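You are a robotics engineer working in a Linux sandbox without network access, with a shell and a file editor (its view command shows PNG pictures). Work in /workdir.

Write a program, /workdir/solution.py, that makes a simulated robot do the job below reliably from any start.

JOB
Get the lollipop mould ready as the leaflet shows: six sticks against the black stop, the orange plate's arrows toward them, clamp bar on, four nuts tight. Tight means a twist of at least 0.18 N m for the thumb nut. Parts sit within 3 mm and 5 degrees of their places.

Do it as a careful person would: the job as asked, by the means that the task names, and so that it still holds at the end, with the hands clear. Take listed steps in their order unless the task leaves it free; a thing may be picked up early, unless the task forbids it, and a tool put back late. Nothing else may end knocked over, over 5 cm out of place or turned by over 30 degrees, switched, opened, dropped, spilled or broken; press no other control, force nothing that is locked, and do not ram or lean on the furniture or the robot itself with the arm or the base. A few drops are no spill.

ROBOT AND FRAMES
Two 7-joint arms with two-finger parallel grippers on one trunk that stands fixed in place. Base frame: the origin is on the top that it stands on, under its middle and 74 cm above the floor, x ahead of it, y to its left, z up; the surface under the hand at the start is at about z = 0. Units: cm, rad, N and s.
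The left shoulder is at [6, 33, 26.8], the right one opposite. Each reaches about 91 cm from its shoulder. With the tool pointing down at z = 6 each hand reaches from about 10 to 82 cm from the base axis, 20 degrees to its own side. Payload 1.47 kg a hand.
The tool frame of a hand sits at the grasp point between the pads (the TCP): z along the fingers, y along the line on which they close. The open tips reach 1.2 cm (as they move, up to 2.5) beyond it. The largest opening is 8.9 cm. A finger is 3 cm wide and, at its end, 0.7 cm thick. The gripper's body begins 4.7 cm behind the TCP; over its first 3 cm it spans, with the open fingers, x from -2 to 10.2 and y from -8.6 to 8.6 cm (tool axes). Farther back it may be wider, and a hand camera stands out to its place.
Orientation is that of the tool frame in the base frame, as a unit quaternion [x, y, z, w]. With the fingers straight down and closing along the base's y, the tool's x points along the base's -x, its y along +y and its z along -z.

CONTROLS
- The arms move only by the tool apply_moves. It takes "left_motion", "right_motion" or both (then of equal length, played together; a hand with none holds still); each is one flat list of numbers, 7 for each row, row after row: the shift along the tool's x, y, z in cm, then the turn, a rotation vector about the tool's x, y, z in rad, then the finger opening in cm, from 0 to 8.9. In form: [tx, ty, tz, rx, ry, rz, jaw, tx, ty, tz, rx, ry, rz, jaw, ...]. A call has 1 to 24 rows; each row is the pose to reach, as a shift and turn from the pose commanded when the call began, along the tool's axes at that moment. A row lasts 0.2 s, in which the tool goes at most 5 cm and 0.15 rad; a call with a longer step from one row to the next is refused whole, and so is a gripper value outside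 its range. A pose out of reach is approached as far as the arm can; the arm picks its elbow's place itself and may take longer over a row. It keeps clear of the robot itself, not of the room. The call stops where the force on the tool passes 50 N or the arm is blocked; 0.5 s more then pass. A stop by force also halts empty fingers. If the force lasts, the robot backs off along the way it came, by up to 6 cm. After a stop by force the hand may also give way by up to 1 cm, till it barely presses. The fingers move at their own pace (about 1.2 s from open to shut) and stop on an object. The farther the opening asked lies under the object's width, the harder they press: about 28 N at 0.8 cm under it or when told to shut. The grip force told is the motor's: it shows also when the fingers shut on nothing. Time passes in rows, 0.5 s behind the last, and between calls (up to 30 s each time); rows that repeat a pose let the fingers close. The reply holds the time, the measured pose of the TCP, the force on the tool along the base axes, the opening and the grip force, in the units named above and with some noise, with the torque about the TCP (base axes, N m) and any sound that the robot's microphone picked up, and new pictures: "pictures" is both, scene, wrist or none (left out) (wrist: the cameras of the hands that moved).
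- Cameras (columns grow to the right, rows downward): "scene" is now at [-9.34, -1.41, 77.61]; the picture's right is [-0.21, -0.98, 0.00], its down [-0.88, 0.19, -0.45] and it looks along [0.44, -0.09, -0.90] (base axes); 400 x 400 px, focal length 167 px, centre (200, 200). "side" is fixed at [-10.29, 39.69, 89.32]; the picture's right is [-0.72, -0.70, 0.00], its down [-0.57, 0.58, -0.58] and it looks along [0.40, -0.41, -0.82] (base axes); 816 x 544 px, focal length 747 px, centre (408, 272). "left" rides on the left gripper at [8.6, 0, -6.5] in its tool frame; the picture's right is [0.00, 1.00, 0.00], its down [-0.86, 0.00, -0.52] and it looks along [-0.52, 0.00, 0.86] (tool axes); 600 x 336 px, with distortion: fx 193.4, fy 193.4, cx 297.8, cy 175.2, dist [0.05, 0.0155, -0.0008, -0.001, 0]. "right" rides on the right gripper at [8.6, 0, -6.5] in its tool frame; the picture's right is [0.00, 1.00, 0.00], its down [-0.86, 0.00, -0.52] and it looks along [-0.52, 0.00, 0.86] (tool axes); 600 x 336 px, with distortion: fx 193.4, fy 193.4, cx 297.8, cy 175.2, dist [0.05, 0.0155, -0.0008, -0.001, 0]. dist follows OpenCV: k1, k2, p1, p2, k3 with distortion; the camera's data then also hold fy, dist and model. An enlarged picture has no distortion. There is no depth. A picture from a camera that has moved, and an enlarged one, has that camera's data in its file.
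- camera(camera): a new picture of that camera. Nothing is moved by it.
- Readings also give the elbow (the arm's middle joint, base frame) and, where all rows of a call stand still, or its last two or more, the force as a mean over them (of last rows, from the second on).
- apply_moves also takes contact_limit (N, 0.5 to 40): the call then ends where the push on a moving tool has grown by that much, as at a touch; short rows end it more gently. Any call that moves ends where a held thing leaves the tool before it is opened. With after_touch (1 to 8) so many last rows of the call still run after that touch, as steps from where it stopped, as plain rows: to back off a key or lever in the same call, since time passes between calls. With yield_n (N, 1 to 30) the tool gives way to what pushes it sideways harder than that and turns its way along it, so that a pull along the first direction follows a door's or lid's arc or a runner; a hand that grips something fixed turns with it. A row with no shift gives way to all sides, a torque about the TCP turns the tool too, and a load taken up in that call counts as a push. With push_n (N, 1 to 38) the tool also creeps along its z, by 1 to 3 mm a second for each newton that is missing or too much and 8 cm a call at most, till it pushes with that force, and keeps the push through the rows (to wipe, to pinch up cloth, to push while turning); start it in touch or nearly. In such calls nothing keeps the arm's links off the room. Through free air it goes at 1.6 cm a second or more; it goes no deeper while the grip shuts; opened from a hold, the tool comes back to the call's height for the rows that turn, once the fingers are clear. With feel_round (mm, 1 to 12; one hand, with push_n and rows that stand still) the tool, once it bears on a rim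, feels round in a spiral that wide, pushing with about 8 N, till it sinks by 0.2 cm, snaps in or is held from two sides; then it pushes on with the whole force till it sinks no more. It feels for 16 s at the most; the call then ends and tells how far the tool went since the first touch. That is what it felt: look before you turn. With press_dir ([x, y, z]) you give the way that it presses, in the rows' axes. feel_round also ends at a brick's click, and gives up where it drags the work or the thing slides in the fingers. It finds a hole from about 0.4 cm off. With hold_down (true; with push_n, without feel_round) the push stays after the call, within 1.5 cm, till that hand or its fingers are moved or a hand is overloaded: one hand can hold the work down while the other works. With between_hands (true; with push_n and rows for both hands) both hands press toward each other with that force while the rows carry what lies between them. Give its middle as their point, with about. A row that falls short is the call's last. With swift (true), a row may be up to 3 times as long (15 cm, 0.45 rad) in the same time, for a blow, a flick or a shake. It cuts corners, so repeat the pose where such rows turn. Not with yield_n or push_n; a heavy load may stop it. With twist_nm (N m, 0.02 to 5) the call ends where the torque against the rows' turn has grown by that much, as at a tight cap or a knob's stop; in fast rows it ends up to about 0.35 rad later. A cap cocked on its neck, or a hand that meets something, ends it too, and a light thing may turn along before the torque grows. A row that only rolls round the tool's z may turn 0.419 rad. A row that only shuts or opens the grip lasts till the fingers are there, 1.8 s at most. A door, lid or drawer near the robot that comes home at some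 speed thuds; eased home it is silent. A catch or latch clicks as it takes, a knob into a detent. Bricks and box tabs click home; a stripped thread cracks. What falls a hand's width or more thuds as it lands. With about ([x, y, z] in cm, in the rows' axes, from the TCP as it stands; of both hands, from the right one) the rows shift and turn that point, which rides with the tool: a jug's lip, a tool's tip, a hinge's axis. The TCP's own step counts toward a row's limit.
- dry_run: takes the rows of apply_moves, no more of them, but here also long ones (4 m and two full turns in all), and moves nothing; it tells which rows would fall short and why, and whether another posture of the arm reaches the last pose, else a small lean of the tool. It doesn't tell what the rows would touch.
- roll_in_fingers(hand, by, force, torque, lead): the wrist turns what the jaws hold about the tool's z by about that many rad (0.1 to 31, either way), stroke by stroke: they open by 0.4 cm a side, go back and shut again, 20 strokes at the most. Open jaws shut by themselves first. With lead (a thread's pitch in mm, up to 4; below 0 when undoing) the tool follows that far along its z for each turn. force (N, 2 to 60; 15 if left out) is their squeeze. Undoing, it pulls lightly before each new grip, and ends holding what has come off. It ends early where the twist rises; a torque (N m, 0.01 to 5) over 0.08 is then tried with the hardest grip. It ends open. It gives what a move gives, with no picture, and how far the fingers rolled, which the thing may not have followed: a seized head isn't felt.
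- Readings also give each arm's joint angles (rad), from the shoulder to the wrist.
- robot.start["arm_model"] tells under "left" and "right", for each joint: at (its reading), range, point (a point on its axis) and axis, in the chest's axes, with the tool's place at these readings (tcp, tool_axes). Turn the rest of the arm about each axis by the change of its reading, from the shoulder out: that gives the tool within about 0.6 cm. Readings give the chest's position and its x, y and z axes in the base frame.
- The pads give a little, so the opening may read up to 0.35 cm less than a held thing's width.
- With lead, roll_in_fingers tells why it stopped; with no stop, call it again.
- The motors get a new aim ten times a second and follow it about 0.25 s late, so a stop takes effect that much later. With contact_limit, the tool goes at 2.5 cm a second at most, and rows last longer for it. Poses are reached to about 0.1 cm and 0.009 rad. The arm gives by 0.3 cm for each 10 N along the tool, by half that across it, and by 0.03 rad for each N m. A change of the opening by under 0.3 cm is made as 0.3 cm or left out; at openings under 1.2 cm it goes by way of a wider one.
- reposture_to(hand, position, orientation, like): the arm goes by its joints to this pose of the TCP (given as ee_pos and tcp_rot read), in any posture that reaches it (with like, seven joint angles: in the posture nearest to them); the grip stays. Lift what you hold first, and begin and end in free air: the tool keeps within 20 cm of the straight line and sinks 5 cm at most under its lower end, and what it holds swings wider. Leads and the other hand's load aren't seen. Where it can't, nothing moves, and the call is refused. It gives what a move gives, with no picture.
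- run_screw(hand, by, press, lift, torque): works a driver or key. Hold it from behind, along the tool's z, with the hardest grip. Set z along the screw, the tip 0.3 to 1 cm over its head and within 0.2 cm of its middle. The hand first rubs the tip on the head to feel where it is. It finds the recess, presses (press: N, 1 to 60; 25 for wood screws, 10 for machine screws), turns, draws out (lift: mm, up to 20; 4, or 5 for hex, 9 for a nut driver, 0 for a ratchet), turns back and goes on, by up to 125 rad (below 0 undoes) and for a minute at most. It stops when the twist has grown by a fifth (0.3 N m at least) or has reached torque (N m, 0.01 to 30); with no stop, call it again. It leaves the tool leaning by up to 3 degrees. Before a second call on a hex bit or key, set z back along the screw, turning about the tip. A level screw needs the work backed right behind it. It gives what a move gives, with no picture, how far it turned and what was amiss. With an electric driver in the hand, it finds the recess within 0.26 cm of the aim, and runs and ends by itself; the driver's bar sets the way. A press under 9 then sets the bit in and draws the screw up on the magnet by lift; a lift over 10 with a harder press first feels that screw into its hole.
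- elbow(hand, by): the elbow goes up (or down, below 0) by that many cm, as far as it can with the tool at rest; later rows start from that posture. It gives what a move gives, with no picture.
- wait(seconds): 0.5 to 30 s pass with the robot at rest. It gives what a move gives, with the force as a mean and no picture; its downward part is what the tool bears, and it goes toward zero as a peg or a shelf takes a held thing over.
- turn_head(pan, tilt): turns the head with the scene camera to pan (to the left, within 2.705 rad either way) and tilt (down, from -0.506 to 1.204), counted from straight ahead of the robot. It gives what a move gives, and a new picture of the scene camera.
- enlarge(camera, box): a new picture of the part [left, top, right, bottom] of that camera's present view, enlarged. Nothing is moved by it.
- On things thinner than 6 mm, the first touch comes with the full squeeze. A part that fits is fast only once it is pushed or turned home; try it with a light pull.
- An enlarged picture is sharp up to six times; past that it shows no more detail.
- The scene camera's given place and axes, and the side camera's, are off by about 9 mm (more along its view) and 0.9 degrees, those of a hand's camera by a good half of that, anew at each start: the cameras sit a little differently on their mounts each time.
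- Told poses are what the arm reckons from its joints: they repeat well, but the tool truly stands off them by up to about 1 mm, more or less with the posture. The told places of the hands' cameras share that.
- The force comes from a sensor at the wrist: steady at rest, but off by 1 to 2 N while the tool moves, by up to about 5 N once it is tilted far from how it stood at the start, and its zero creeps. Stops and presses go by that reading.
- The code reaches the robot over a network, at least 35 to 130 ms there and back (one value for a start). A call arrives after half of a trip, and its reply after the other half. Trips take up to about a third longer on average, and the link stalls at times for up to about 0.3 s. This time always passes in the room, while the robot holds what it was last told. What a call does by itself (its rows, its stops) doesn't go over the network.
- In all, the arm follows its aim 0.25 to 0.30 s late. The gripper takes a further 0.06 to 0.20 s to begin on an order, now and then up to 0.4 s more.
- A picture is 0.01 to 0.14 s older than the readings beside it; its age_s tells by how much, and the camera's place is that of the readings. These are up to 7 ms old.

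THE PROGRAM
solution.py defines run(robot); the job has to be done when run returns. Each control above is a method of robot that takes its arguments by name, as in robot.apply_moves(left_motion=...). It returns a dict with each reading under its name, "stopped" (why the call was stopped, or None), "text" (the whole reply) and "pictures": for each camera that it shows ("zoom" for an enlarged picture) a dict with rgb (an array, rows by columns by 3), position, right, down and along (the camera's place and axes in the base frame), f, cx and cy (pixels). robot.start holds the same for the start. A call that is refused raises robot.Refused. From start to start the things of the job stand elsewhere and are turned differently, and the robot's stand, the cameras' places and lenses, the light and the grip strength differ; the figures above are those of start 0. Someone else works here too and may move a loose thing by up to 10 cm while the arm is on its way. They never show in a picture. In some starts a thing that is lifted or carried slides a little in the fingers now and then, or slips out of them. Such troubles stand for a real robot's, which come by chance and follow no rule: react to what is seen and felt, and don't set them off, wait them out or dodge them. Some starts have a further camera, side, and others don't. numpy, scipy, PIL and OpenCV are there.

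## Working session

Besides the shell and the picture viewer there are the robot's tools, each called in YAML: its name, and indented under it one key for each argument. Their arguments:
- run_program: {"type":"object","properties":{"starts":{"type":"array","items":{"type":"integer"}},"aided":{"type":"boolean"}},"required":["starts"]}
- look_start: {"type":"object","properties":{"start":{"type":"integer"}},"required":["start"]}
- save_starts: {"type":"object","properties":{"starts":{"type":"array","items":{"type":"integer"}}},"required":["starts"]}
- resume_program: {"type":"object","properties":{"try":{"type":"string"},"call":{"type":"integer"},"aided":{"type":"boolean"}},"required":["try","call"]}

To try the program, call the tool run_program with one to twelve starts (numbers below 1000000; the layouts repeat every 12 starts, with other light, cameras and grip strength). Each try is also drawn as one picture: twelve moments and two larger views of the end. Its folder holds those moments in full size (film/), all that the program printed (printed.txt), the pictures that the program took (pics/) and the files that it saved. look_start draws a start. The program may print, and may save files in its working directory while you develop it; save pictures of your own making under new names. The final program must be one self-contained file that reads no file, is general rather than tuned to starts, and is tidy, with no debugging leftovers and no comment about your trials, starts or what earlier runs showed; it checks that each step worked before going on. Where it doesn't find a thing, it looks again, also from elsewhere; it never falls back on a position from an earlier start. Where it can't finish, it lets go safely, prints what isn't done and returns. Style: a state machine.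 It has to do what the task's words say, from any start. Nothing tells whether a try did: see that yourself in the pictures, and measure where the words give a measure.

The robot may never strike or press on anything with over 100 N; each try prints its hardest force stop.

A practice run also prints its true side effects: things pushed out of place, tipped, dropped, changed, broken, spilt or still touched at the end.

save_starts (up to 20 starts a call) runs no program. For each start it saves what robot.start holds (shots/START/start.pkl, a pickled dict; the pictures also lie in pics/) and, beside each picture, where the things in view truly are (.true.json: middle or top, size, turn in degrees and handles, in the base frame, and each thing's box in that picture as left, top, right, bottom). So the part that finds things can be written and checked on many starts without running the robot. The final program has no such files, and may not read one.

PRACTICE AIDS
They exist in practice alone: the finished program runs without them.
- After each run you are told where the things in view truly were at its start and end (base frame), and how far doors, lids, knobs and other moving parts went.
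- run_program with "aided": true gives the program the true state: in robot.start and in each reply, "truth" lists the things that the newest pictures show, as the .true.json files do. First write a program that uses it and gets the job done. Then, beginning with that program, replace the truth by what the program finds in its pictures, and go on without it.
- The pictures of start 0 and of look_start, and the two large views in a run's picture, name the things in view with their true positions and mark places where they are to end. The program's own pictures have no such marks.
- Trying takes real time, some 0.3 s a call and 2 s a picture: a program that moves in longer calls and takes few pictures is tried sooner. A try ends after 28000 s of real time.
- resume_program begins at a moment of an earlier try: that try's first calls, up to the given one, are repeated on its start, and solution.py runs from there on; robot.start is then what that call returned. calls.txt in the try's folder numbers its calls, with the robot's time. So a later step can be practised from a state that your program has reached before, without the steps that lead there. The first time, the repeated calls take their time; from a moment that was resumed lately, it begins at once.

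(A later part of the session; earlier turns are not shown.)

```bash
cd /workdir && cat src/e_arm.py
```

```text
# ----------------------------------------------------------------------------------------- arm

WIDE_OPEN = 8.9
CRUISE_HEIGHT = 12.0    # Of the TCP, for moves by the joints, which may sag on the way.
CARRY_HEIGHT = 8.6      # Of the TCP, for guided moves: a load just clears the studs.
SWINGS = (0, 0.9, -0.9, 1.7, -1.7)
PARKED = np.array([-2.7, 0.05, 1.9, 2.25, 0, 0.85, -0.5])    # The shoulder's motor faces outward.


class Arm:
    """One arm with its gripper and camera."""

    def __init__(self, robot, side):
        self.robot, self.side = robot, side
        self.sign = 1 if side == "left" else -1
        self.chain = Chain(robot.start["arm_model"][side], np.array(robot.start["chest position"]))
        self.read(robot.start)
        self.aim = self.tool                        # The commanded pose.
        self.jaw, self.still = WIDE_OPEN, False
        self.resting = self.chain.links(self.q)     # Where it is while the other arm works.
        self.other = None
        self.mould = None
        self.load = []
        self.lens = robot.start["pictures"][side]
        self.told_mount = inverse(self.tool) @ told_camera(self.lens)
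        self.mount = self.told_mount.copy()
        self.calibrated = False

    def read(self, reply):
        turn = Rotation.from_quat(reply[self.side + "_tcp_rot"]).as_rotvec()
        self.tool = pose(reply[self.side + "_ee_pos"], turn)
        self.q = np.array(reply[self.side + "_joint angles"])
        self.width = reply[self.side + "_grip_width"]
        self.force = np.array(reply[self.side + "_contact_force"])
        self.torque = np.array(reply[self.side + "_wrist_torque"])
        self.stopped = reply.get("stopped")

    def hindered(self):
        return Trouble(f"the {self.side} hand did not arrive: {self.stopped or 'it fell short'}")

    # Planning

    def margin(self, q, ends=None):
        """1 for a comfortable posture, 0 at a joint's limit or at an obstacle."""
        tools = self.chain.forward(q)[2]
        foot = (tools @ CAMERA_FOOT)[:, :3]
        floor, places = 2.2, ends or [tools[:, None, :3, 3]]
        if self.mould is not None:
            floor = np.where(MOULD.covers(self.mould, foot, 2.5), 4.6, floor)
            places = places + [max(MOULD.corners(self.mould, -2), key=lambda corner: corner[0])]
        room = self.chain.clearance(q, MAST + self.other.resting, self.load, places)
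        margins = [self.chain.slack(q) / 0.25, room / 2, (foot[:, 2] - floor) / 1.5]
        return np.min(margins, 0).clip(max=1)

    def postures(self, goals):
        """Postures for each goal with each swing of the elbow, and their margins."""
        seeds = np.array([self.chain.seed(goal, swing) for goal in goals for swing in SWINGS])
        q, reached = self.chain.solve(np.repeat(goals, len(SWINGS), 0), seeds)
        scores = np.where(reached, self.margin(q) - 0.03 * np.abs(q[:, 2]), -9)
        return q.reshape(len(goals), -1, 7), scores.reshape(len(goals), -1)

    def rate(self, goals):
        """The best posture for each goal, and its margin (below 0 where there is none).

        A goal low over the table also has to leave room for the way down to it.
        """
        q, scores = self.postures(goals)
        above = [raised(goal, max(0, CRUISE_HEIGHT - goal[2, 3])) for goal in goals]
        scores = np.minimum(scores, self.postures(above)[1])
        return q[np.arange(len(q)), scores.argmax(1)], scores.max(1)

    def first_good(self, goals):
        """The earliest goal that is comfortable to reach, or else the best one."""
        scores = np.minimum(self.rate(goals)[1], 0.6)
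        return goals[np.argmax(scores - 1e-3 * np.arange(len(goals)))]

    def polar(self, tool, q):
        """Radius, bearing, height, roll and lean; the roll is unwrapped like the last joint."""
        bearing = self.chain.bearing(tool[:3, 3])
        roll = self.chain.sense * (np.pi - q[6])
        roll += wrap(yaw_of(tool) - bearing - roll)
        return np.array([np.hypot(*(tool[:2, 3] - self.chain.shoulder[:2])), bearing, tool[2, 3],
                         roll, lean_of(tool)])

    def arc(self, stops):
        """Poses, a row apart, that swing round the shoulder through the polar stops."""
        def tool_at(radius, bearing, height, roll, lean):
            place = self.chain.shoulder[:2] + radius * np.array([np.cos(bearing), np.sin(bearing)])
            return downward((*place, height), bearing + roll, lean)

        poses = []
        for a, b in zip(stops, stops[1:]):
            out, around, up, roll, lean = b - a
            length = np.linalg.norm([out, around * max(a[0], b[0]), up])
            count = int(np.ceil(max(length / 4.5, np.hypot(around + roll, lean) / 0.135) - 0.02))
            poses += [tool_at(*stop) for stop in np.linspace(a, b, count + 1)[1:]]
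        return poses

    def is_clear(self, q, goal):
        """Whether a way through these postures is free, or no tighter than its own ends."""
        margins = self.margin(np.vstack([self.q, q]), [self.tool[:3, 3], goal[:3, 3]])
        return margins.min() > min(0.1, margins[0] - 0.1, margins[-1] - 0.1)

    def in_reach(self, poses):
        """Asks the robot itself whether it can follow the poses from where it stands."""
        poses = np.array(poses)
        if len(poses) > 24:
            poses = poses[np.linspace(0, len(poses) - 1, 24).astype(int)]
        reply = self.robot.dry_run(**{self.side + "_motion": self.rows(poses, self.jaw)})
        return "short" not in reply["text"]

    # Moving

    def rows(self, poses, jaw):
        steps = inverse(self.aim) @ np.array(poses)
        turns = turn_of(steps)
        for last, turn in zip(turns, turns[1:]):
            other_way = turn - 2 * np.pi * unit(turn)
            if np.linalg.norm(other_way - last) < np.linalg.norm(turn - last):
                turn[:] = other_way
        return np.c_[steps[:, :3, 3], turns, np.full(len(steps), jaw)].ravel().tolist()

    def send(self, rows, **options):
        """Plays rows and tells why they were stopped, if they were."""
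        self.read(self.robot.apply_moves(**{self.side + "_motion": rows}, **options))
        self.aim = self.aim @ pose(rows[-7:-4], rows[-4:-1])
        if self.stopped or not self.is_at(self.aim):
            self.aim = self.tool
        self.jaw, self.still = rows[-1], False
        return self.stopped

    def settle(self):
        """Lets the arm come to rest, and takes up any drift between its aim and its pose."""
        if not self.still:
            self.read(self.robot.wait(seconds=0.5))
            self.aim, self.still = between(self.aim, self.tool, 0.3), True

    def follow(self, poses, jaw=None, **options):
        """Goes through the poses; tells whether it got to the last one unhindered."""
        for part in np.array_split(np.array(poses), (len(poses) + 21) // 22):
            stopped = self.send(self.rows(part, self.jaw if jaw is None else jaw), **options)
            if stopped or not self.is_at(part[-1]):
                return False
        return True

    def is_at(self, goal):
        return gap(self.tool, goal) < 0.7 and angle_between(self.tool, goal) < 0.04

    def straight(self, goals, step=4.0):
        poses = []
        for a, b in zip([self.aim, *goals], goals):
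            count = int(max(gap(a, b) / step, angle_between(a, b) / 0.135)) + 1
            poses += [between(a, b, share) for share in np.arange(1, count + 1) / count]
        return poses

    def move(self, *goals, jaw=None):
        """Straight moves through free air."""
        if not self.follow(self.straight(goals), jaw):
            raise self.hindered()

    def feel(self, goal, force, step=0.15):
        """A slow straight move that ends at a touch; tells whether there was one."""
        return not self.follow(self.straight([goal], step), contact_limit=force)

    def wiggle(self, radius, force):
        """Presses down while it goes round a small circle, so that a hole can find its stud."""
        middle = self.aim
        ring = [shifted(middle, (radius * np.cos(angle), radius * np.sin(angle), 0))
                for angle in np.linspace(0, 3 * np.pi, 14)]
        self.send(self.rows(ring + [middle], self.jaw), push_n=force,
                  press_dir=(-middle[2, :3]).tolist())
        self.aim = raised(middle, self.tool[2, 3] - middle[2, 3])

    def rise(self, height):
        if self.aim[2, 3] < height - 0.5:
            self.move(raised(self.aim, height - self.aim[2, 3]))

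    def fingers(self, jaw):
        if abs(jaw - self.jaw) > 0.01:
            self.send([0, 0, 0, 0, 0, 0, jaw])

    def glide(self, goal, posture, onward):
        """A guided move, low and level: direct, or by open ground where the hand turns freely."""
        start, end = self.polar(self.tool, self.q), self.polar(goal, posture)
        top = max(start[2], end[2], CARRY_HEIGHT)
        up, over = np.r_[start[:2], top, start[3:]], np.r_[end[:2], top, end[3:]]
        hub = [28, np.clip((start[1] + end[1]) / 2, -0.9, 0.9), top]
        if min(start[2], end[2]) > CARRY_HEIGHT - 0.5:
            up, over = start, end
        for stops in ([up, over], [up, np.r_[hub, start[3:]], np.r_[hub, end[3:]], over]):
            poses = self.arc([start, *stops, end])[:-1] + [goal]
            q, reached = self.chain.solve(np.array(poses),
                                          np.linspace(self.q, posture, len(poses) + 1)[1:])
            if reached.all() and self.is_clear(q, goal) and self.in_reach(poses + onward):
                if not self.follow(self.straight(poses, 4.9)):
                    raise self.hindered()
                return True
        return False

    def swing(self, goal, posture):
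        """A move by the joints, which also settles where the elbow goes."""
        self.rise(CRUISE_HEIGHT)
        above = raised(goal, max(0, CRUISE_HEIGHT - goal[2, 3]))
        end = self.chain.solve(above[None], posture[None])[0][0]

        def is_free(stops):
            q = np.vstack(np.linspace([self.q, *stops], [*stops, end], 16, axis=1))
            tools = self.chain.forward(q)[2]
            balls, radii = hand_balls(tools, self.load)
            return (tools[:, 2, 3].min() > CARRY_HEIGHT and (balls[..., 2] - radii).min() > 2.5
                    and self.is_clear(q, above))

        for stops in islice(filter(is_free, self.ways(above, end)), 8):
            if all(map(self.reposture, stops)) and self.reposture(end, above):
                if not self.is_at(goal):
                    self.move(goal)
                return True
        return False

    def ways(self, goal, end):
        """Lists of postures that may lead to the end posture: plain ones first, then detours."""
        first, last = (np.array([self.chain.sense * np.clip(self.chain.bearing(tool[:3, 3]), -1, 1),
                                 -0.5, 0, 2.45, 0, 1.2, q[6]])
                       for tool, q in ((self.tool, self.q), (goal, end)))
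        yield from ([], [(first + last) / 2], [first], [last], [first, last])
        chance = np.random.default_rng(0)
        for spread in np.linspace(0.15, 0.8, 100):
            aside = chance.normal(0, spread, 7)
            yield [(self.q + end) / 2 + aside]
            yield [(self.q + first) / 2 + aside, first, last]
            yield [first, last, (last + end) / 2 + aside]

    def reposture(self, posture, goal=None):
        goal = self.chain.forward(posture[None])[2][0] if goal is None else goal
        try:
            self.read(self.robot.reposture_to(
                hand=self.side, position=goal[:3, 3].tolist(), like=posture.tolist(),
                orientation=Rotation.from_matrix(goal[:3, :3]).as_quat().tolist()))
        except self.robot.Refused:
            return False
        self.aim, self.still = self.tool, False
        if self.stopped or not self.is_at(goal):
            raise self.hindered()
        return True

    def travel(self, goal, onward=(), posture=None):
        """Takes the tool to the goal, in a posture from which it can reach the onward poses."""
        onward = list(onward)
        if posture is None:
            q, scores = self.postures([goal] + onward)
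            if scores.min(0).max() < 0:
                raise Trouble(f"the {self.side} hand cannot get to {goal[:3, 3].round(1)}")
            posture = q[0, scores.min(0).argmax()]
        for _ in range(3):
            near = gap(self.tool, goal) < 15 and np.abs(posture - self.q)[:6].max() < 0.8
            guided = bool(self.load) or near
            if (guided and self.glide(goal, posture, onward) or self.swing(goal, posture)
                    or not guided and self.glide(goal, posture, onward)):
                return
            self.retreat()
        raise Trouble(f"the {self.side} hand finds no way to {goal[:3, 3].round(1)}")

    def retreat(self):
        """A short level move to where the arm has most room."""
        goals = np.array([shifted(self.aim, (6 * np.cos(angle), 6 * np.sin(angle), 0))
                          for angle in np.radians(np.arange(0, 360, 30))])
        q, reached = self.chain.solve(goals, np.tile(self.q, (len(goals), 1)))
        room = self.chain.clearance(q, MAST + self.other.resting, self.load, [self.tool[:3, 3]])
        self.move(goals[np.argmax(np.where(reached & (self.chain.slack(q) > 0.05), room, -9))])

    def park(self):
        if np.abs(self.q - PARKED).max() > 0.5:
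            goal = self.chain.forward(PARKED[None])[2][0]
            if not self.swing(goal, PARKED):
                self.travel(downward(goal[:3, 3], self.chain.bearing(goal[:3, 3])))
                self.swing(goal, PARKED)
        self.resting = self.chain.links(self.q)

    # Looking

    def camera_at(self, target, distance, yaw, lean):
        """The tool pose from which the camera looks straight at the target."""
        tool = downward((0, 0, 0), yaw, lean)
        return shifted(tool, np.array(target) - apply(tool @ self.mount, (0, 0, distance)))

    def look(self, points=None):
        """A picture that just takes in the points; without points, a wide one."""
        self.settle()
        height, width = self.lens["rgb"].shape[:2]
        size = np.array([width, height])
        middle, span = size / 2, 0.85
        if points is not None:
            local = apply(inverse(self.tool @ self.mount), points)
            rays = np.clip(local[:, :2] / np.maximum(local[:, 2:], 0.1), -2, 2)
            rays *= 1 + self.lens.get("dist", [0])[0] * np.sum(rays ** 2, 1, keepdims=True)
            pixels = np.clip(self.lens["f"] * rays + (self.lens["cx"], self.lens["cy"]), 0, size)
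            middle = (pixels.min(0) + pixels.max(0)) / 2
            span = np.clip(1.1 * np.max(np.ptp(pixels, axis=0) / size), 1 / 6, 1)
        corner = np.clip(middle - span * size / 2, 0, size - span * size)
        box = np.r_[corner, corner + span * size].round().astype(int).tolist()
        picture = self.robot.enlarge(camera=self.side, box=box)["pictures"]["zoom"]
        return View(picture, self.tool, self.mount, self.width)

    def look_twice(self, points=None):
        """Pictures of the points from here and from a step aside, which tell their height."""
        first = self.look(points)
        sides = np.array([self.aim @ pose((x, y, 0)) for x in (0, 3, -3) for y in (5, -5)])
        q, reached = self.chain.solve(sides, np.tile(self.q, (len(sides), 1)))
        scores = np.where(reached, self.margin(q), -9)
        self.move(sides[np.argmax(scores[:2] if scores[:2].max() > 0.3 else scores)])
        return [first, self.look(points)]
```

```bash
cd /workdir && grep -n -i "short" runs/058_start236/calls.txt | cut -c1-500 | tail -20; sed -n 685,730p runs/058_start236/calls.txt | cut -c1-220
```

```text
685 998.7 s reposture_to
686 999.7 s reposture_to
687 1000.8 s reposture_to
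688 1002.0 s reposture_to
689 1003.2 s reposture_to
690 1004.3 s reposture_to
691 1005.4 s apply_moves
692 1009.4 s reposture_to
693 1011.1 s apply_moves
694 1014.9 s reposture_to
695 1016.8 s reposture_to
696 1017.8 s wait
697 1017.9 s enlarge
698 1018.9 s apply_moves
699 1019.9 s wait
700 1020.0 s enlarge
701 1021.0 s dry_run
702 1022.4 s apply_moves
703 1023.4 s wait
704 1023.5 s enlarge
705 1023.6 s dry_run
706 1024.7 s apply_moves
707 1025.8 s wait
708 1025.8 s enlarge
709 1028.2 s reposture_to
710 1029.3 s wait
711 1029.3 s enlarge
712 1029.5 s dry_run
713 1030.5 s apply_moves
714 1031.5 s wait
715 1031.6 s enlarge
716 1034.6 s reposture_to
717 1035.6 s wait
718 1035.7 s enlarge
719 1035.8 s dry_run
720 1036.8 s apply_moves
721 1037.8 s wait
722 1037.9 s enlarge
723 1042.1 s reposture_to
724 1043.2 s wait
725 1043.2 s enlarge
726 1043.3 s dry_run
727 1044.3 s apply_moves
728 1045.4 s wait
729 1045.4 s enlarge
730 1051.8 s reposture_to
```

```bash
cd /workdir && cat src/b_kinematics.py; cat dev/hooks.py dev/t_dev.py dev/t_sq.py
```

```text
# ---------------------------------------------------------------------------------- kinematics

# Balls (x, y, z, radius in the tool frame) that cover the hand, its camera and the wrist, with
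# the room that the robot's own guard keeps round them.
HAND_BALLS = np.array([[0, 0, -0.7, 4.4], [0, 4.5, -4.6, 2.9], [0, -4.5, -4.6, 2.9],
                       [9.1, 0, -8.6, 2.9], [2.7, 0, -9.8, 4], [-1.5, 0, -16.5, 5.3],
                       [0, 0, -15.7, 6.1], [0, 0, -24, 5.3]])
GUARD_ROOM = 1.5
CAMERA_FOOT = np.array([9.9, 0, -5.7, 1])
NEAR_ZONE = 40.0        # Tall things stand farther out than this, and farther than the work.
MAST = [((0, 0, 0), (0, 0, 4.5), 4.5), ((0, 0, 10), (-11, 0, 78), 2.5)]


def hand_balls(tools, load):
    """The middles, at each pose of the tool, and the radii of the balls round hand and load."""
    balls = np.vstack([HAND_BALLS, *load])
    middles = np.einsum("nij,kj->nki", tools[:, :3, :3], balls[:, :3]) + tools[:, None, :3, 3]
    return middles, balls[:, 3]


class Chain:
    """The joints of one arm; every method takes many postures at once."""

    def __init__(self, model, chest):
        self.zero = np.array(model["at"])
        self.axes = unit(np.array(model["axis"]))
        self.points = np.array(model["point"]) + chest
        self.tool = pose(np.array(model["tcp"]) + chest,
                         turn_of(np.array(model["tool_axes"]).T))
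        self.low, self.high = np.array(model["range"]).T
        self.shoulder = self.points[0]
        self.sense = self.axes[0, 2]

    def forward(self, q):
        """The joints' axes, points on them, and the tool's pose."""
        frame = np.tile(np.eye(4), (len(q), 1, 1))
        step = frame.copy()
        axes, points = [], []
        for axis, point, angle in zip(self.axes, self.points, (q - self.zero).T):
            axes.append(frame[:, :3, :3] @ axis)
            points.append(frame[:, :3, :3] @ point + frame[:, :3, 3])
            step[:, :3, :3] = Rotation.from_rotvec(angle[:, None] * axis).as_matrix()
            step[:, :3, 3] = point - step[:, :3, :3] @ point
            frame = frame @ step
        return np.stack(axes, 1), np.stack(points, 1), frame @ self.tool

    def solve(self, goals, q, rounds=30):
        """Postures near q that put the tool at the goals, and which of them really do."""
        for _ in range(rounds):
            axes, points, tools = self.forward(q)
            error = np.c_[(goals - tools)[:, :3, 3] / 30,
                          turn_of(goals[:, :3, :3] @ tools[:, :3, :3].transpose(0, 2, 1))]
            levers = np.cross(axes, tools[:, None, :3, 3] - points) / 30
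            columns = np.concatenate([levers, axes], -1)
            ease = 0.5 * (np.clip(q, self.low + 0.3, self.high - 0.3) - q)
            wanted = error - np.einsum("nji,nj->ni", columns, ease)
            gram = columns.transpose(0, 2, 1) @ columns + 1e-4 * np.eye(6)
            change = ease + (columns @ np.linalg.solve(gram, wanted[..., None]))[..., 0]
            q = q + change / np.maximum(1, np.abs(change).max(1, keepdims=True) / 0.4)
        return q, np.linalg.norm(error, axis=1) < 0.005

    def bearing(self, place):
        return np.arctan2(place[1] - self.shoulder[1], place[0] - self.shoulder[0])

    def seed(self, goal, swing):
        """A rough posture for the goal, with the elbow swung to one side."""
        bearing = self.bearing(goal[:3, 3])
        roll = wrap(np.pi - self.sense * (yaw_of(goal) - bearing))
        return [self.sense * bearing - swing, -0.3, swing, 2.3, 0, 1.0, roll]

    def trunk(self, axes):
        """Capsules (end, end, radius) for the column and for the motor beside the shoulder."""
        return [(self.shoulder * (1, 1, 0), self.shoulder, 6.0),
                (self.shoulder, self.shoulder + 8 * self.sense * axes[..., 1:2, :], 6.3)]

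    def links(self, q):
        """Capsules that cover the arm in one posture."""
        axes, points, tools = self.forward(q[None])
        shoulder, elbow, wrist = points[0, [0, 3, 4]]
        return self.trunk(axes[0]) + [(shoulder, elbow, 6.0), (elbow, wrist, 6.0),
                                      (wrist, tools[0, :3, 3], 8.0)]

    def clearance(self, q, capsules, load, places):
        """How far hand, load and forearm stay from the capsules, their trunk and the back row.

        The back row is taken to leave room round the given places of work.
        """
        axes, points, tools = self.forward(q)
        hand, radii = hand_balls(tools, load)
        elbow, wrist = points[:, 3:4], points[:, 4:5]
        balls = np.concatenate([hand, wrist, (elbow + wrist) / 2, elbow], 1)
        radii = np.r_[radii, 5.0, 6.0, 7.0]
        gaps = [segment_distance(balls, np.array(a, float), np.array(b, float)) - radius - radii
                for a, b, radius in capsules]
        for a, b, radius in self.trunk(axes) + [(self.shoulder, points[:, 2:3], 5.0)]:
            gaps.append(segment_distance(balls[:, :-2], a, b) - radius - radii[:-2])
        limit = NEAR_ZONE
        for place in places:
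            aside = np.maximum(np.abs(balls[..., 1] - place[..., 1]) - 15, 0)
            limit = np.maximum(limit, place[..., 0] + 5 - 0.5 * aside)
        limit = np.where(np.abs(balls[..., 1]) > 40, limit + 8, limit) + 0.45 * balls[..., 2]
        return np.concatenate(gaps + [limit - balls[..., 0] - radii + GUARD_ROOM], 1).min(1)

    def slack(self, q):
        return np.minimum(q - self.low, self.high - q).min(1)



# ======== development hooks ========
import pickle, time, os, traceback
np.set_printoptions(precision=2, suppress=True, linewidth=200)
VIEWS=[]; NOW={'t':0,'truth':None,'tag':''}
def note(*a): print('   #',*a,file=NOW['spy'].f,flush=True)
def ps(T): return f"{np.round(T[:3,3],2).tolist()} y{np.degrees(yaw_of(T)):.1f} p{T[2,1]:.3f} r{T[2,0]:.3f}"
class Spy:
    def __init__(s,r): s.r=r; s.start=r.start; s.Refused=r.Refused; s.f=open('trace.txt','w'); s.n=0; NOW['truth']=r.start.get('truth'); NOW['spy']=s
    def __getattr__(s,k):
        def call(**kw):
            t=time.time()
            try: rep=getattr(s.r,k)(**kw)
            except s.r.Refused as e:
                print('REFUSED',k,str(e)[:200],file=s.f,flush=True); raise
            s.n+=1
            if 'time' in rep: NOW['t']=rep['time']
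            if rep.get('truth'): NOW['truth']=rep['truth']
            h=kw.get('hand') or ('left' if 'left_motion' in kw else 'right' if 'right_motion' in kw else None)
            o=f"{s.n} {NOW['t']:.1f} {k[:5]} "
            if k=='dry_run': o+=rep['text'].replace('\n',' ')[:200]
            elif h:
                T=pose(rep[h+'_ee_pos'],Rotation.from_quat(rep[h+'_tcp_rot']).as_rotvec())
                o+=f"{h[0].upper()}{len(kw.get(h+'_motion',[]))//7} {rep[h+'_ee_pos']} y{np.degrees(yaw_of(T)):.1f} l{lean_of(T):.2f} w{rep[h+'_grip_width']} g{rep[h+'_grip_force']} F{rep[h+'_contact_force']} T{rep[h+'_wrist_torque']} q{np.round(rep[h+'_joint angles'],1).tolist()} ".replace(', ',',')+rep['text'].split('head pan')[-1].partition('\n')[2].replace('\n',' ')[:200]
            elif k=='wait': return rep
            elif k=='enlarge': o+=f"{kw['box']} view{len(VIEWS)}"
            print(o,file=s.f,flush=True)
            return rep
        return call
_look=Arm.look
def look(self,*a,**k):
    v=_look(self,*a,**k)
    VIEWS.append(dict(tag=NOW['tag'],side=self.side,t=NOW['t'],truth=NOW['truth'],rgb=v.rgb,f=v.focal,centre=v.centre,tool=v.tool.copy(),mount=v.mount.copy(),told=self.told_mount,opening=v.opening,fits=[])); v.index=len(VIEWS)-1
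    return v
Arm.look=look
_fit=Fit.__init__
def fit_init(self,shape,guess,spread,views,hidden_by=()):
    _fit(self,shape,guess,spread,views,hidden_by)
    name=getattr(shape,'name','assembly')
    if NOW['tag'].endswith('calibrate'): note('fit',name,[v.index for v in views],f'sup {self.support:.2f}',ps(self.place))
    for v in views: VIEWS[v.index]['fits'].append(dict(name=name,guess=guess,place=self.place,spread=spread,support=self.support,hidden=list(hidden_by),shape=(shape.edges,shape.rods,shape.boxes) if name=='assembly' else None,views=[w.index for w in views]))
Fit.__init__=fit_init
_best=best_fit
def best_fit(shape,guess,usual,unusual,views,*a,**k):
    f=_best(shape,guess,usual,unusual,views,*a,**k); d=inverse(guess)@f.place
    views[0].best=f; VIEWS[views[0].index].setdefault('best',[]).append(dict(name=getattr(shape,'name','assembly'),guess=guess,place=f.place,support=f.support))
    if not NOW['tag'].endswith('survey'): note('fit',getattr(shape,'name','assembly'),[v.index for v in views],f'sup {f.support:.2f}',ps(f.place),'d',np.round(np.r_[10*d[:3,3],1e3*turn_of(d)],1).tolist())
    return f
_loc=WholeNut.locate
def locate(self,m,views):
    f=_loc(self,m,views); note('lies',[v.index for v in views],f'sup {f.support:.2f}',f.place[:3,3].round(2),'tilt',round(np.degrees(tilt_of(f.place))),'true',[(t['centre'],t['tilt']) for t in NOW['truth'] or [] if 'thumb nut' in t['name'] and np.linalg.norm(t['centre']-f.place[:3,3])<2]); return f
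WholeNut.locate=locate
def dump(): pickle.dump(VIEWS,open('views.pkl','wb'))
def truth_near(frame,place,part):
    key={STICK:'lollipop stick',PLATE:'top plate',BAR:'clamp bar',NUT:'thumb nut'}[part]
    T=[t for t in NOW['truth'] or [] if key in t['name']]
    if not T: return None
    t=min(T,key=lambda t:np.linalg.norm(t['centre']-place[:3,3]))
    return apply(inverse(frame),np.array(t['centre'])-(0,0,part.middle)).round(2).tolist(),t['yaw']
def save(J,name):
    d=dict(state=name,arm=J.arm.side,todo=len(J.todo),job={k:getattr(J,k) for k in 'mould known loose grip holding home slides on_stud askew missed'.split()},
      assembly=(J.assembly.edges,J.assembly.rods,J.assembly.boxes),start={k:J.robot.start[k] for k in('arm_model','chest position')},
      arms={a.side:{k:(getattr(a,k) if k!='lens' else a.lens) for k in 'jaw resting mould load lens told_mount mount calibrated'.split()} for a in(J.left,J.right)})
    pickle.dump(d,open(f"state_{NOW['spy'].n}.pkl",'wb'))
def restore(robot,path):
    d=pickle.load(open(path,'rb')); st=dict(robot.start); st.update(d['start']); st['pictures']={s:d['arms'][s]['lens'] for s in d['arms']}
    spy=Spy(robot); spy.start=st; spy.n=int(path.split('_')[-1][:-4])
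    if 'left_ee_pos' not in st: st.update({k:v for k,v in robot.wait(seconds=0.5).items() if k!='pictures'}); spy.n+=1
    J=Job(spy)
    for k,v in d['job'].items(): setattr(J,k,v)
    for a in(J.left,J.right):
        for k,v in d['arms'][a.side].items(): setattr(a,k,v)
    J.arm=getattr(J,d['arm']); J.done,J.todo=J.todo[:-d['todo']],J.todo[-d['todo']:]
    J.width=J.part.size[0]; J.assembly=Shape([d['assembly'][0]],*d['assembly'][1:]); J.prepare=getattr(J,d['state'])
    return J
RESUME=None
def _wrap(name):
    f=getattr(Job,name)
    def g(self,*a,**k):
        NOW['tag']=(self.step.name if self.todo else '')+':'+name
        if name!='make_room': print('==',NOW['tag'],f"t={NOW['t']:.0f} call={NOW['spy'].n}",file=NOW['spy'].f,flush=True)
        if name in('find','screw','carry','make_room'): save(self,name)
        try: r=f(self,*a,**k)
        except Trouble as e: note('TROUBLE',name,e); raise
        if name=='roomier_place': note('room',ps(self.mould),self.room_round(self.mould),'->',ps(r),self.room_round(r))
        if name=='survey': note('found',[ps(p) for p in r])
        if name=='calibrate': d=inverse(self.arm.told_mount)@self.arm.mount; note('mount',d[:3,3],turn_of(d)*1e3,ps(self.mould))
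        if name=='measure_grip': note('part in tool',ps(inverse(self.grip)),'true',truth_near(self.arm.tool,self.arm.tool@inverse(self.grip),self.part))
        if name=='track_mould' and self.holding: note('grip',inverse(self.grip)[:3,3].round(2).tolist(),'true',truth_near(self.arm.tool,self.arm.tool@inverse(self.grip),self.part))
        if name=='approach': note('true',truth_near(self.loose,self.loose,self.part))
        if name=='check_place': note('true',truth_near(self.seat,self.seat,self.part))
        if name=='choose_roll': note('roll',ps(r[0]),'lean',round(lean_of(r[1]),2),'w',r[2],'to',ps(r[3]@r[1]),'lean',round(lean_of(r[3]@r[1]),2))
        if name=='roll_over': note('rolled',[(t['centre'],t['tilt']) for t in NOW['truth'] or [] if 'thumb nut' in t['name']])
        if name=='choose_sweep': note('sweep',r[0].side,np.round(r[1:3],2))
        if name=='next_step' and STOP_AFTER and self.done[-1].name==STOP_AFTER: return None
        return r
    g.__name__=name
    setattr(Job,name,g)
STOP_AFTER=None
for _n in 'prepare find approach roll_over choose_roll pick carry lay lower make_room check_place roomier_place inspect screw next_step recover put_back give_up finish survey calibrate track_mould measure_grip choose_sweep'.split(): _wrap(_n)
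def run(robot):
    t0=time.time()
    try: (restore(robot,RESUME) if RESUME else Job(Spy(robot))).run()
    except Exception: traceback.print_exc()
    finally: dump()
    print(f"sim {NOW['t']:.0f}s real {time.time()-t0:.0f}s")

def stick_truth(J):
    T=J.robot.camera(camera=J.arm.side).get('truth') or []
    m=[t for t in T if 'mould base' in t['name']]
    S=sorted([apply(inverse(J.mould),np.array(t['centre'])) for t in T if 'lollipop stick' in t['name']],key=lambda p:p[1])
    return np.round([10*(p[0]+0.95) for p in S],1)
def run(robot):
    S=re.search(r'start(\d+)',os.getcwd()).group(1)
    d=pickle.load(open(f'/workdir/shots/{S}/start.pkl','rb'))
    st=dict(d); st.update({k:v for k,v in robot.wait(seconds=0.5).items() if k!='pictures'})
    st['pictures']={s:robot.camera(camera=s)['pictures'][s] for s in ('left','right')}
    spy=Spy(robot); spy.start=st
    J=Job(spy)
    try:
        J.left.jaw=J.left.width; J.right.jaw=J.right.width
        J.left.rise(CRUISE_HEIGHT)
        while J.part is not NUT:
            step=J.todo.pop(0); J.done.append(step); J.assembly=J.assembly.joined(step.part,step.seat)
        T=[t for t in spy.camera(camera='scene')['truth']+spy.camera(camera='left')['truth'] if 'mould base' in t['name']][0]
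        J.mould=J.right.mould=flat((*(np.array(T['centre'][:2])-0.11*np.array([np.cos(np.radians(T['yaw']+90)),np.sin(np.radians(T['yaw']+90))])),0),np.radians(T['yaw']+90))
        J.step.pushes=4; J.take_turn(J.left); J.width=2.5; J.on_stud=True
        state=J.check_sticks
        while state!=J.screw:
            nxt=state()
            if state==J.check_sticks: print('gaps',(10*J.gaps).round(1),'true',stick_truth(J),NOW['t'])
            state=nxt
    except Exception: traceback.print_exc()
    finally: dump()
import re
```

```bash
cd /workdir && cat src/d_parts.py
```

```text
# --------------------------------------------------------------------------------------- parts
# Every part has its long axis along y and its origin in the middle of its underside; a stick's
# origin lies on its axis.  In the mould's frame x runs from the black stop to the cavities.

SLOTS = 4.0 * (np.arange(6) - 2.5)
STUDS = [(3.9, 13.1), (-3.9, -13.1), (3.9, -13.1), (-3.9, 13.1)]
STUD_TOP = 3.9
STOP_FACE = -5.9
BLOCK_WIDTH = 5.6
THREAD_PITCH = 0.1


class Part(Shape):
    """A kind of thing: its looks, and how it is handled."""

    least_score = 0.55      # How well a patch of colour has to match its outline.
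    least_support = 0.55    # How much of its outline has to lie on edges.
    sides = (0,)            # Turns that keep its outline but change its looks.
    turns = (0, np.pi)      # Turns that make no difference.
    holds = [(0, 0)]        # Leans of the hand, each with a distance from its middle.
    rest_height = 0.0       # Where its origin usually is before it is picked up.
    tip_height = 0.25       # Where the fingertips go, above its origin.
    corner = (1.6, 0.0)     # How far a leaning pad's lower corner goes toward its middle, and down.
    shifts = (0,)           # How far along it the grip may be moved to keep the fingers clear.
    room = 1.2              # How much wider than the part the fingers open to take it.
    in_hand = ((0.15, 0.3, 0.01, 0, 0, 0.01),       # The usual doubt about its pose in the fingers,
               (0.3, 1.5, 0.5, 0.1, 0, 0.02))       # and the doubt after a slip.

    def __init__(self, size, bottom, top, edges, rods=(), boxes=()):
        super().__init__(edges, rods, [(pose(), low, high) for low, high in boxes])
        self.size, self.bottom, self.top, self.middle = size, bottom, top, (bottom + top) / 2

    def spread(self, across, up, tilt=0.0):
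        """Doubt in all six ways, leaving out the turns that do not show."""
        width, length = self.size
        return (across, across, up, min(tilt, 3 / length), tilt * (width > 1),
                across / length * (width != length))

    def corners(self, place, spare=0.0):
        x, y = np.array(self.size) / 2 + spare
        return apply(place, [(a, b, c) for a in (-x, x) for b in np.linspace(-y, y, 7)
                             for c in (self.bottom, self.top)])

    def covers(self, place, points, spare=0.0):
        """Which points lie over or under the part."""
        local = apply(inverse(place), points)[..., :2]
        return np.all(np.abs(local) < np.array(self.size) / 2 + spare, -1)

    def hull(self, place, spare=0.1):
        x, y = np.array(self.size) / 2 + spare
        return place, (-x, -y, self.bottom), (x, y, self.top)

    def grips(self):
        """Poses of the tool in the part's frame; a leaning pad holds it by its lower corner."""
        for lean, off_centre in self.holds:
            along = self.corner[0] * np.sin(lean) + off_centre
            tips = (0, -along, self.tip_height + (1.5 - self.corner[1]) * abs(np.sin(lean)))
            tool = downward(tips, np.pi / 2, lean) @ pose((0, 0, -fingertip(self.size[0])))
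            yield from (flat((0, 0, 0), side) @ tool for side in self.sides)


class Mould(Part):
    name, colour, sides = "mould", "any", (0, np.pi)

    def __init__(self):
        edges = [rectangle((-6.39, -5.95), (-11.48, 11.48), 2.46, (0.15, 0.8)),
                 line((6.7, -14.5, 2), (6.7, 14.5, 2), 0.6),
                 line((-6.48, -14.4, 1.03), (-6.48, 14.4, 1.03), 0.6)]
        boxes = [((-6.48, -14.39, 0), (6.7, 14.39, 1)), ((1.1, -14.5, 0), (6.7, 14.5, 2)),
                 ((-6.4, -11.5, 0), (-5.95, 11.5, 2.46))]
        boxes += [((x - 0.2, y - 0.2, 0), (x + 0.2, y + 0.2, STUD_TOP - 0.05)) for x, y in STUDS]
        for y in (-1, 1):
            edges += [line((1.1, 14.5 * y, 2), (6.7, 14.5 * y, 2), 0.35),
                      line((-2.4, 14.39 * y, 1.03), (0.5, 14.39 * y, 1.03), 0.3),
                      line((-6.48, 14.39 * y, 1.03), (-5.3, 14.39 * y, 1.03), 0.3)]
        for ends in zip(np.r_[-14.3, SLOTS + 0.495], np.r_[SLOTS - 0.495, 14.3]):
            edges += [rectangle((-4.77, -3.03), ends, 2.28, (0.35, 0.6)),
                      line((1.11, ends[0], 2), (1.11, ends[1], 2), 0.6)]
            boxes.append(((-4.77, ends[0], 0), (-3.03, ends[1], 2.28)))
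        for y in SLOTS:
            edges.append(circle((3.9, y, 2), 1.595, 20, 2.7))
            edges += [line((1.11, y + side, 2), (2.3, y + side, 2), 0.35) for side in (-0.31, 0.31)]
        edges += [circle((x, y, STUD_TOP), 0.19, 8) for x, y in STUDS]
        super().__init__((13.2, 29), 0, 2.4, edges, boxes=boxes)

    def grips(self):
        """It is taken across the block that holds the cavities, between the last two at an end."""
        for end, side in product((-8, 8), self.sides):
            yield downward((3.9, end, 1.3 + fingertip(BLOCK_WIDTH)), np.pi / 2 + side)


class Stick(Part):
    name, colour, least_score = "stick", "cream", 0.6
    rest_height, tip_height, room = 1.9, -0.47, 1.5
    holds = [(0, 0), (0.3, 0), (-0.3, 0)]
    corner, shifts = (0.5, 0.0), np.linspace(-3, 3, 31)
    in_hand = (0.1, 0.15, 0, 0, 0, 0.01), (0.15, 0.5, 0, 0, 0, 0.01)

    def __init__(self):
        ends = [moved(circle((0, 0, 0), 0.24, 7, 0.6),
                      spun(pose((0, end, 0), (np.pi / 2, 0, 0)), side * np.pi / 2))
                for end in (-5, 5) for side in (-1, 1)]
        super().__init__((0.5, 10), -0.25, 0.25, ends,
                         rods=[(line((0, -4.8, 0), (0, 4.8, 0), 0.3), 0.25)],
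                         boxes=[((-0.16, -4.99, -0.17), (0.16, 4.99, 0.17))])


class Strip(Part):
    """A flat part with a hole for a stud at either end."""

    holds = [(0, 0), (0.3, 0), (0.5, 0), (0.7, 0)]
    corner, rest_height = (1.8, 0.9), 1.4

    def __init__(self, width, thickness, cavities=()):
        x, y = (-width / 2, width / 2), (-14.48, 14.48)
        edges = [rectangle(x, y, thickness, (0.15, 0.6)), rectangle(x, y, 0, (0.3, 0.9))]
        edges += [circle((0, end, thickness), 0.375, 12) for end in (-13.1, 13.1)]
        edges += [circle((0, middle, thickness), 1.6, 20) for middle in cavities]
        super().__init__((width, 29), 0, thickness, edges,
                         boxes=[((x[0], y[0], 0), (x[1], y[1], thickness))])


class Plate(Strip):
    """Its arrows lie along its -x edge and point that way."""

    name, colour, least_score = "orange plate", "orange", 0.35
    sides, turns = (0, np.pi), (0,)

    def __init__(self):
        super().__init__(BLOCK_WIDTH, 1.0, SLOTS)

    def by_arrows(self, place, views):
        """The pose itself or its half turn, whichever puts the arrows on the dark marks."""
        reds = []
        for turn in self.sides:
            marks = apply(spun(place, turn), [(-2.1, y, self.top) for y in SLOTS])
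            tones = [sample(view.tone, view.project(marks[view.shows(marks)])) for view in views]
            reds.append(np.median(np.concatenate(tones)[:, 0]))
        if not min(reds) < 0.85 * max(reds):
            raise Trouble("the plate's arrows cannot be made out")
        return spun(place, self.sides[np.argmin(reds)])


class Bar(Strip):
    """An upright hand holds it off its middle, so that the camera sees one of its ends."""

    name, colour, tip_height = "clamp bar", "black", 0.12
    holds = [(0, 4), (0.3, 1), (0.5, 0), (0.7, 0), (0.5, -4), (0.7, -4)]

    def __init__(self):
        super().__init__(1.78, 0.7)


class Nut(Part):
    name, colour, least_score, least_support, room = "nut", "brass", 0.35, 0.45, 1.3
    turns, shifts = np.radians(np.arange(0, 360, 15)), np.linspace(-0.8, 0.8, 9)
    holds = [(lean, 0) for lean in (0, -0.3, 0.3, -0.5, 0.5)]
    in_hand = (0.15, 0.3, 0.01, 0, 0, 0), (0.2, 1.0, 0.5, 0.15, 0, 0)

    def __init__(self):
        edges = [circle((0, 0, 1.5), 1.2, 40), circle((0, 0, 1.5), 0.33, 20)]
        super().__init__((2.5, 2.5), 0, 1.5, edges, boxes=[((-1.1, -1.1, 0), (1.1, 1.1, 1.45))])


class WholeNut(Shape):
    """A nut that may lie any way up.  Its origin is the middle of its knurled disc."""

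    # Tilts from which it settles upright, on its rim and upside down, with its origin's height.
    rests = [(0.12, 1.05), (1.69, 1.3), (np.pi, 0.5)]
    stroke = (1.1, -0.35)       # Leans of the hand between which it is rolled a quarter turn.

    def __init__(self):
        circles = (0.5, 1.2, 32), (-0.5, 1.2, 32), (-1, 0.69, 14), (0.5, 0.33, 32), (-1, 0.41, 32)
        boxes = [(flat((0, 0, 0), yaw), (-1.14, -0.31, -0.48), (1.14, 0.31, 0.48))
                 for yaw in np.radians(np.arange(0, 180, 30))]
        boxes += [(flat((0, 0, 0), yaw), (-0.46, -0.46, -0.98), (0.46, 0.46, 0))
                  for yaw in (0, np.pi / 4)]
        super().__init__([circle((0, 0, z), radius, count) for z, radius, count in circles],
                         [(line((0, 0, -0.4), (0, 0, 0.4), 0.2), 1.26),
                          (line((0, 0, -0.95), (0, 0, -0.55), 0.2), 0.69)], boxes)

    def locate(self, middle, views):
        """The best fit near that point, of all the ways in which it may lie."""
        def merit(fit):
            return fit.support + 0.5 * min(0, 0.15 + moved(self.edges, fit.place)[:, 2].min())

        ways = [(0, 0), (np.pi, 0), *product((0.7, np.pi / 2, 2.4), np.arange(12) * np.pi / 6)]
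        fits, chance = [], np.random.default_rng(0)
        for scatter in (0, 0.35, 0.35, 0.35):
            fits += [Fit(self, tipped(flat(chance.normal(middle, scatter), yaw), tilt),
                         (0.6, 0.6, 0.5, 0.25, 0.25, 0), views) for tilt, yaw in ways]
            fits += [Fit(self, tipped(fit.place, flip), (0.4, 0.4, 0.4, 0.15, 0.15, 0), views)
                     for fit in sorted(fits, key=merit)[-4:] for flip in (0, np.pi)]
            if max(map(merit, fits)) > 0.65:
                break
        return max(fits, key=merit)

    @staticmethod
    def grip(lean, offset=0.0, side=-1):
        """The tool's pose, in level axes at the origin, with the rim between the pads' ends."""
        return (downward((0, 0, 0), side * np.pi / 2, lean)
                @ pose((offset, 0, 0.35 - fingertip(NUT.size[0]))))


MOULD, STICK, PLATE, BAR, NUT, WHOLE_NUT = Mould(), Stick(), Plate(), Bar(), Nut(), WholeNut()
```

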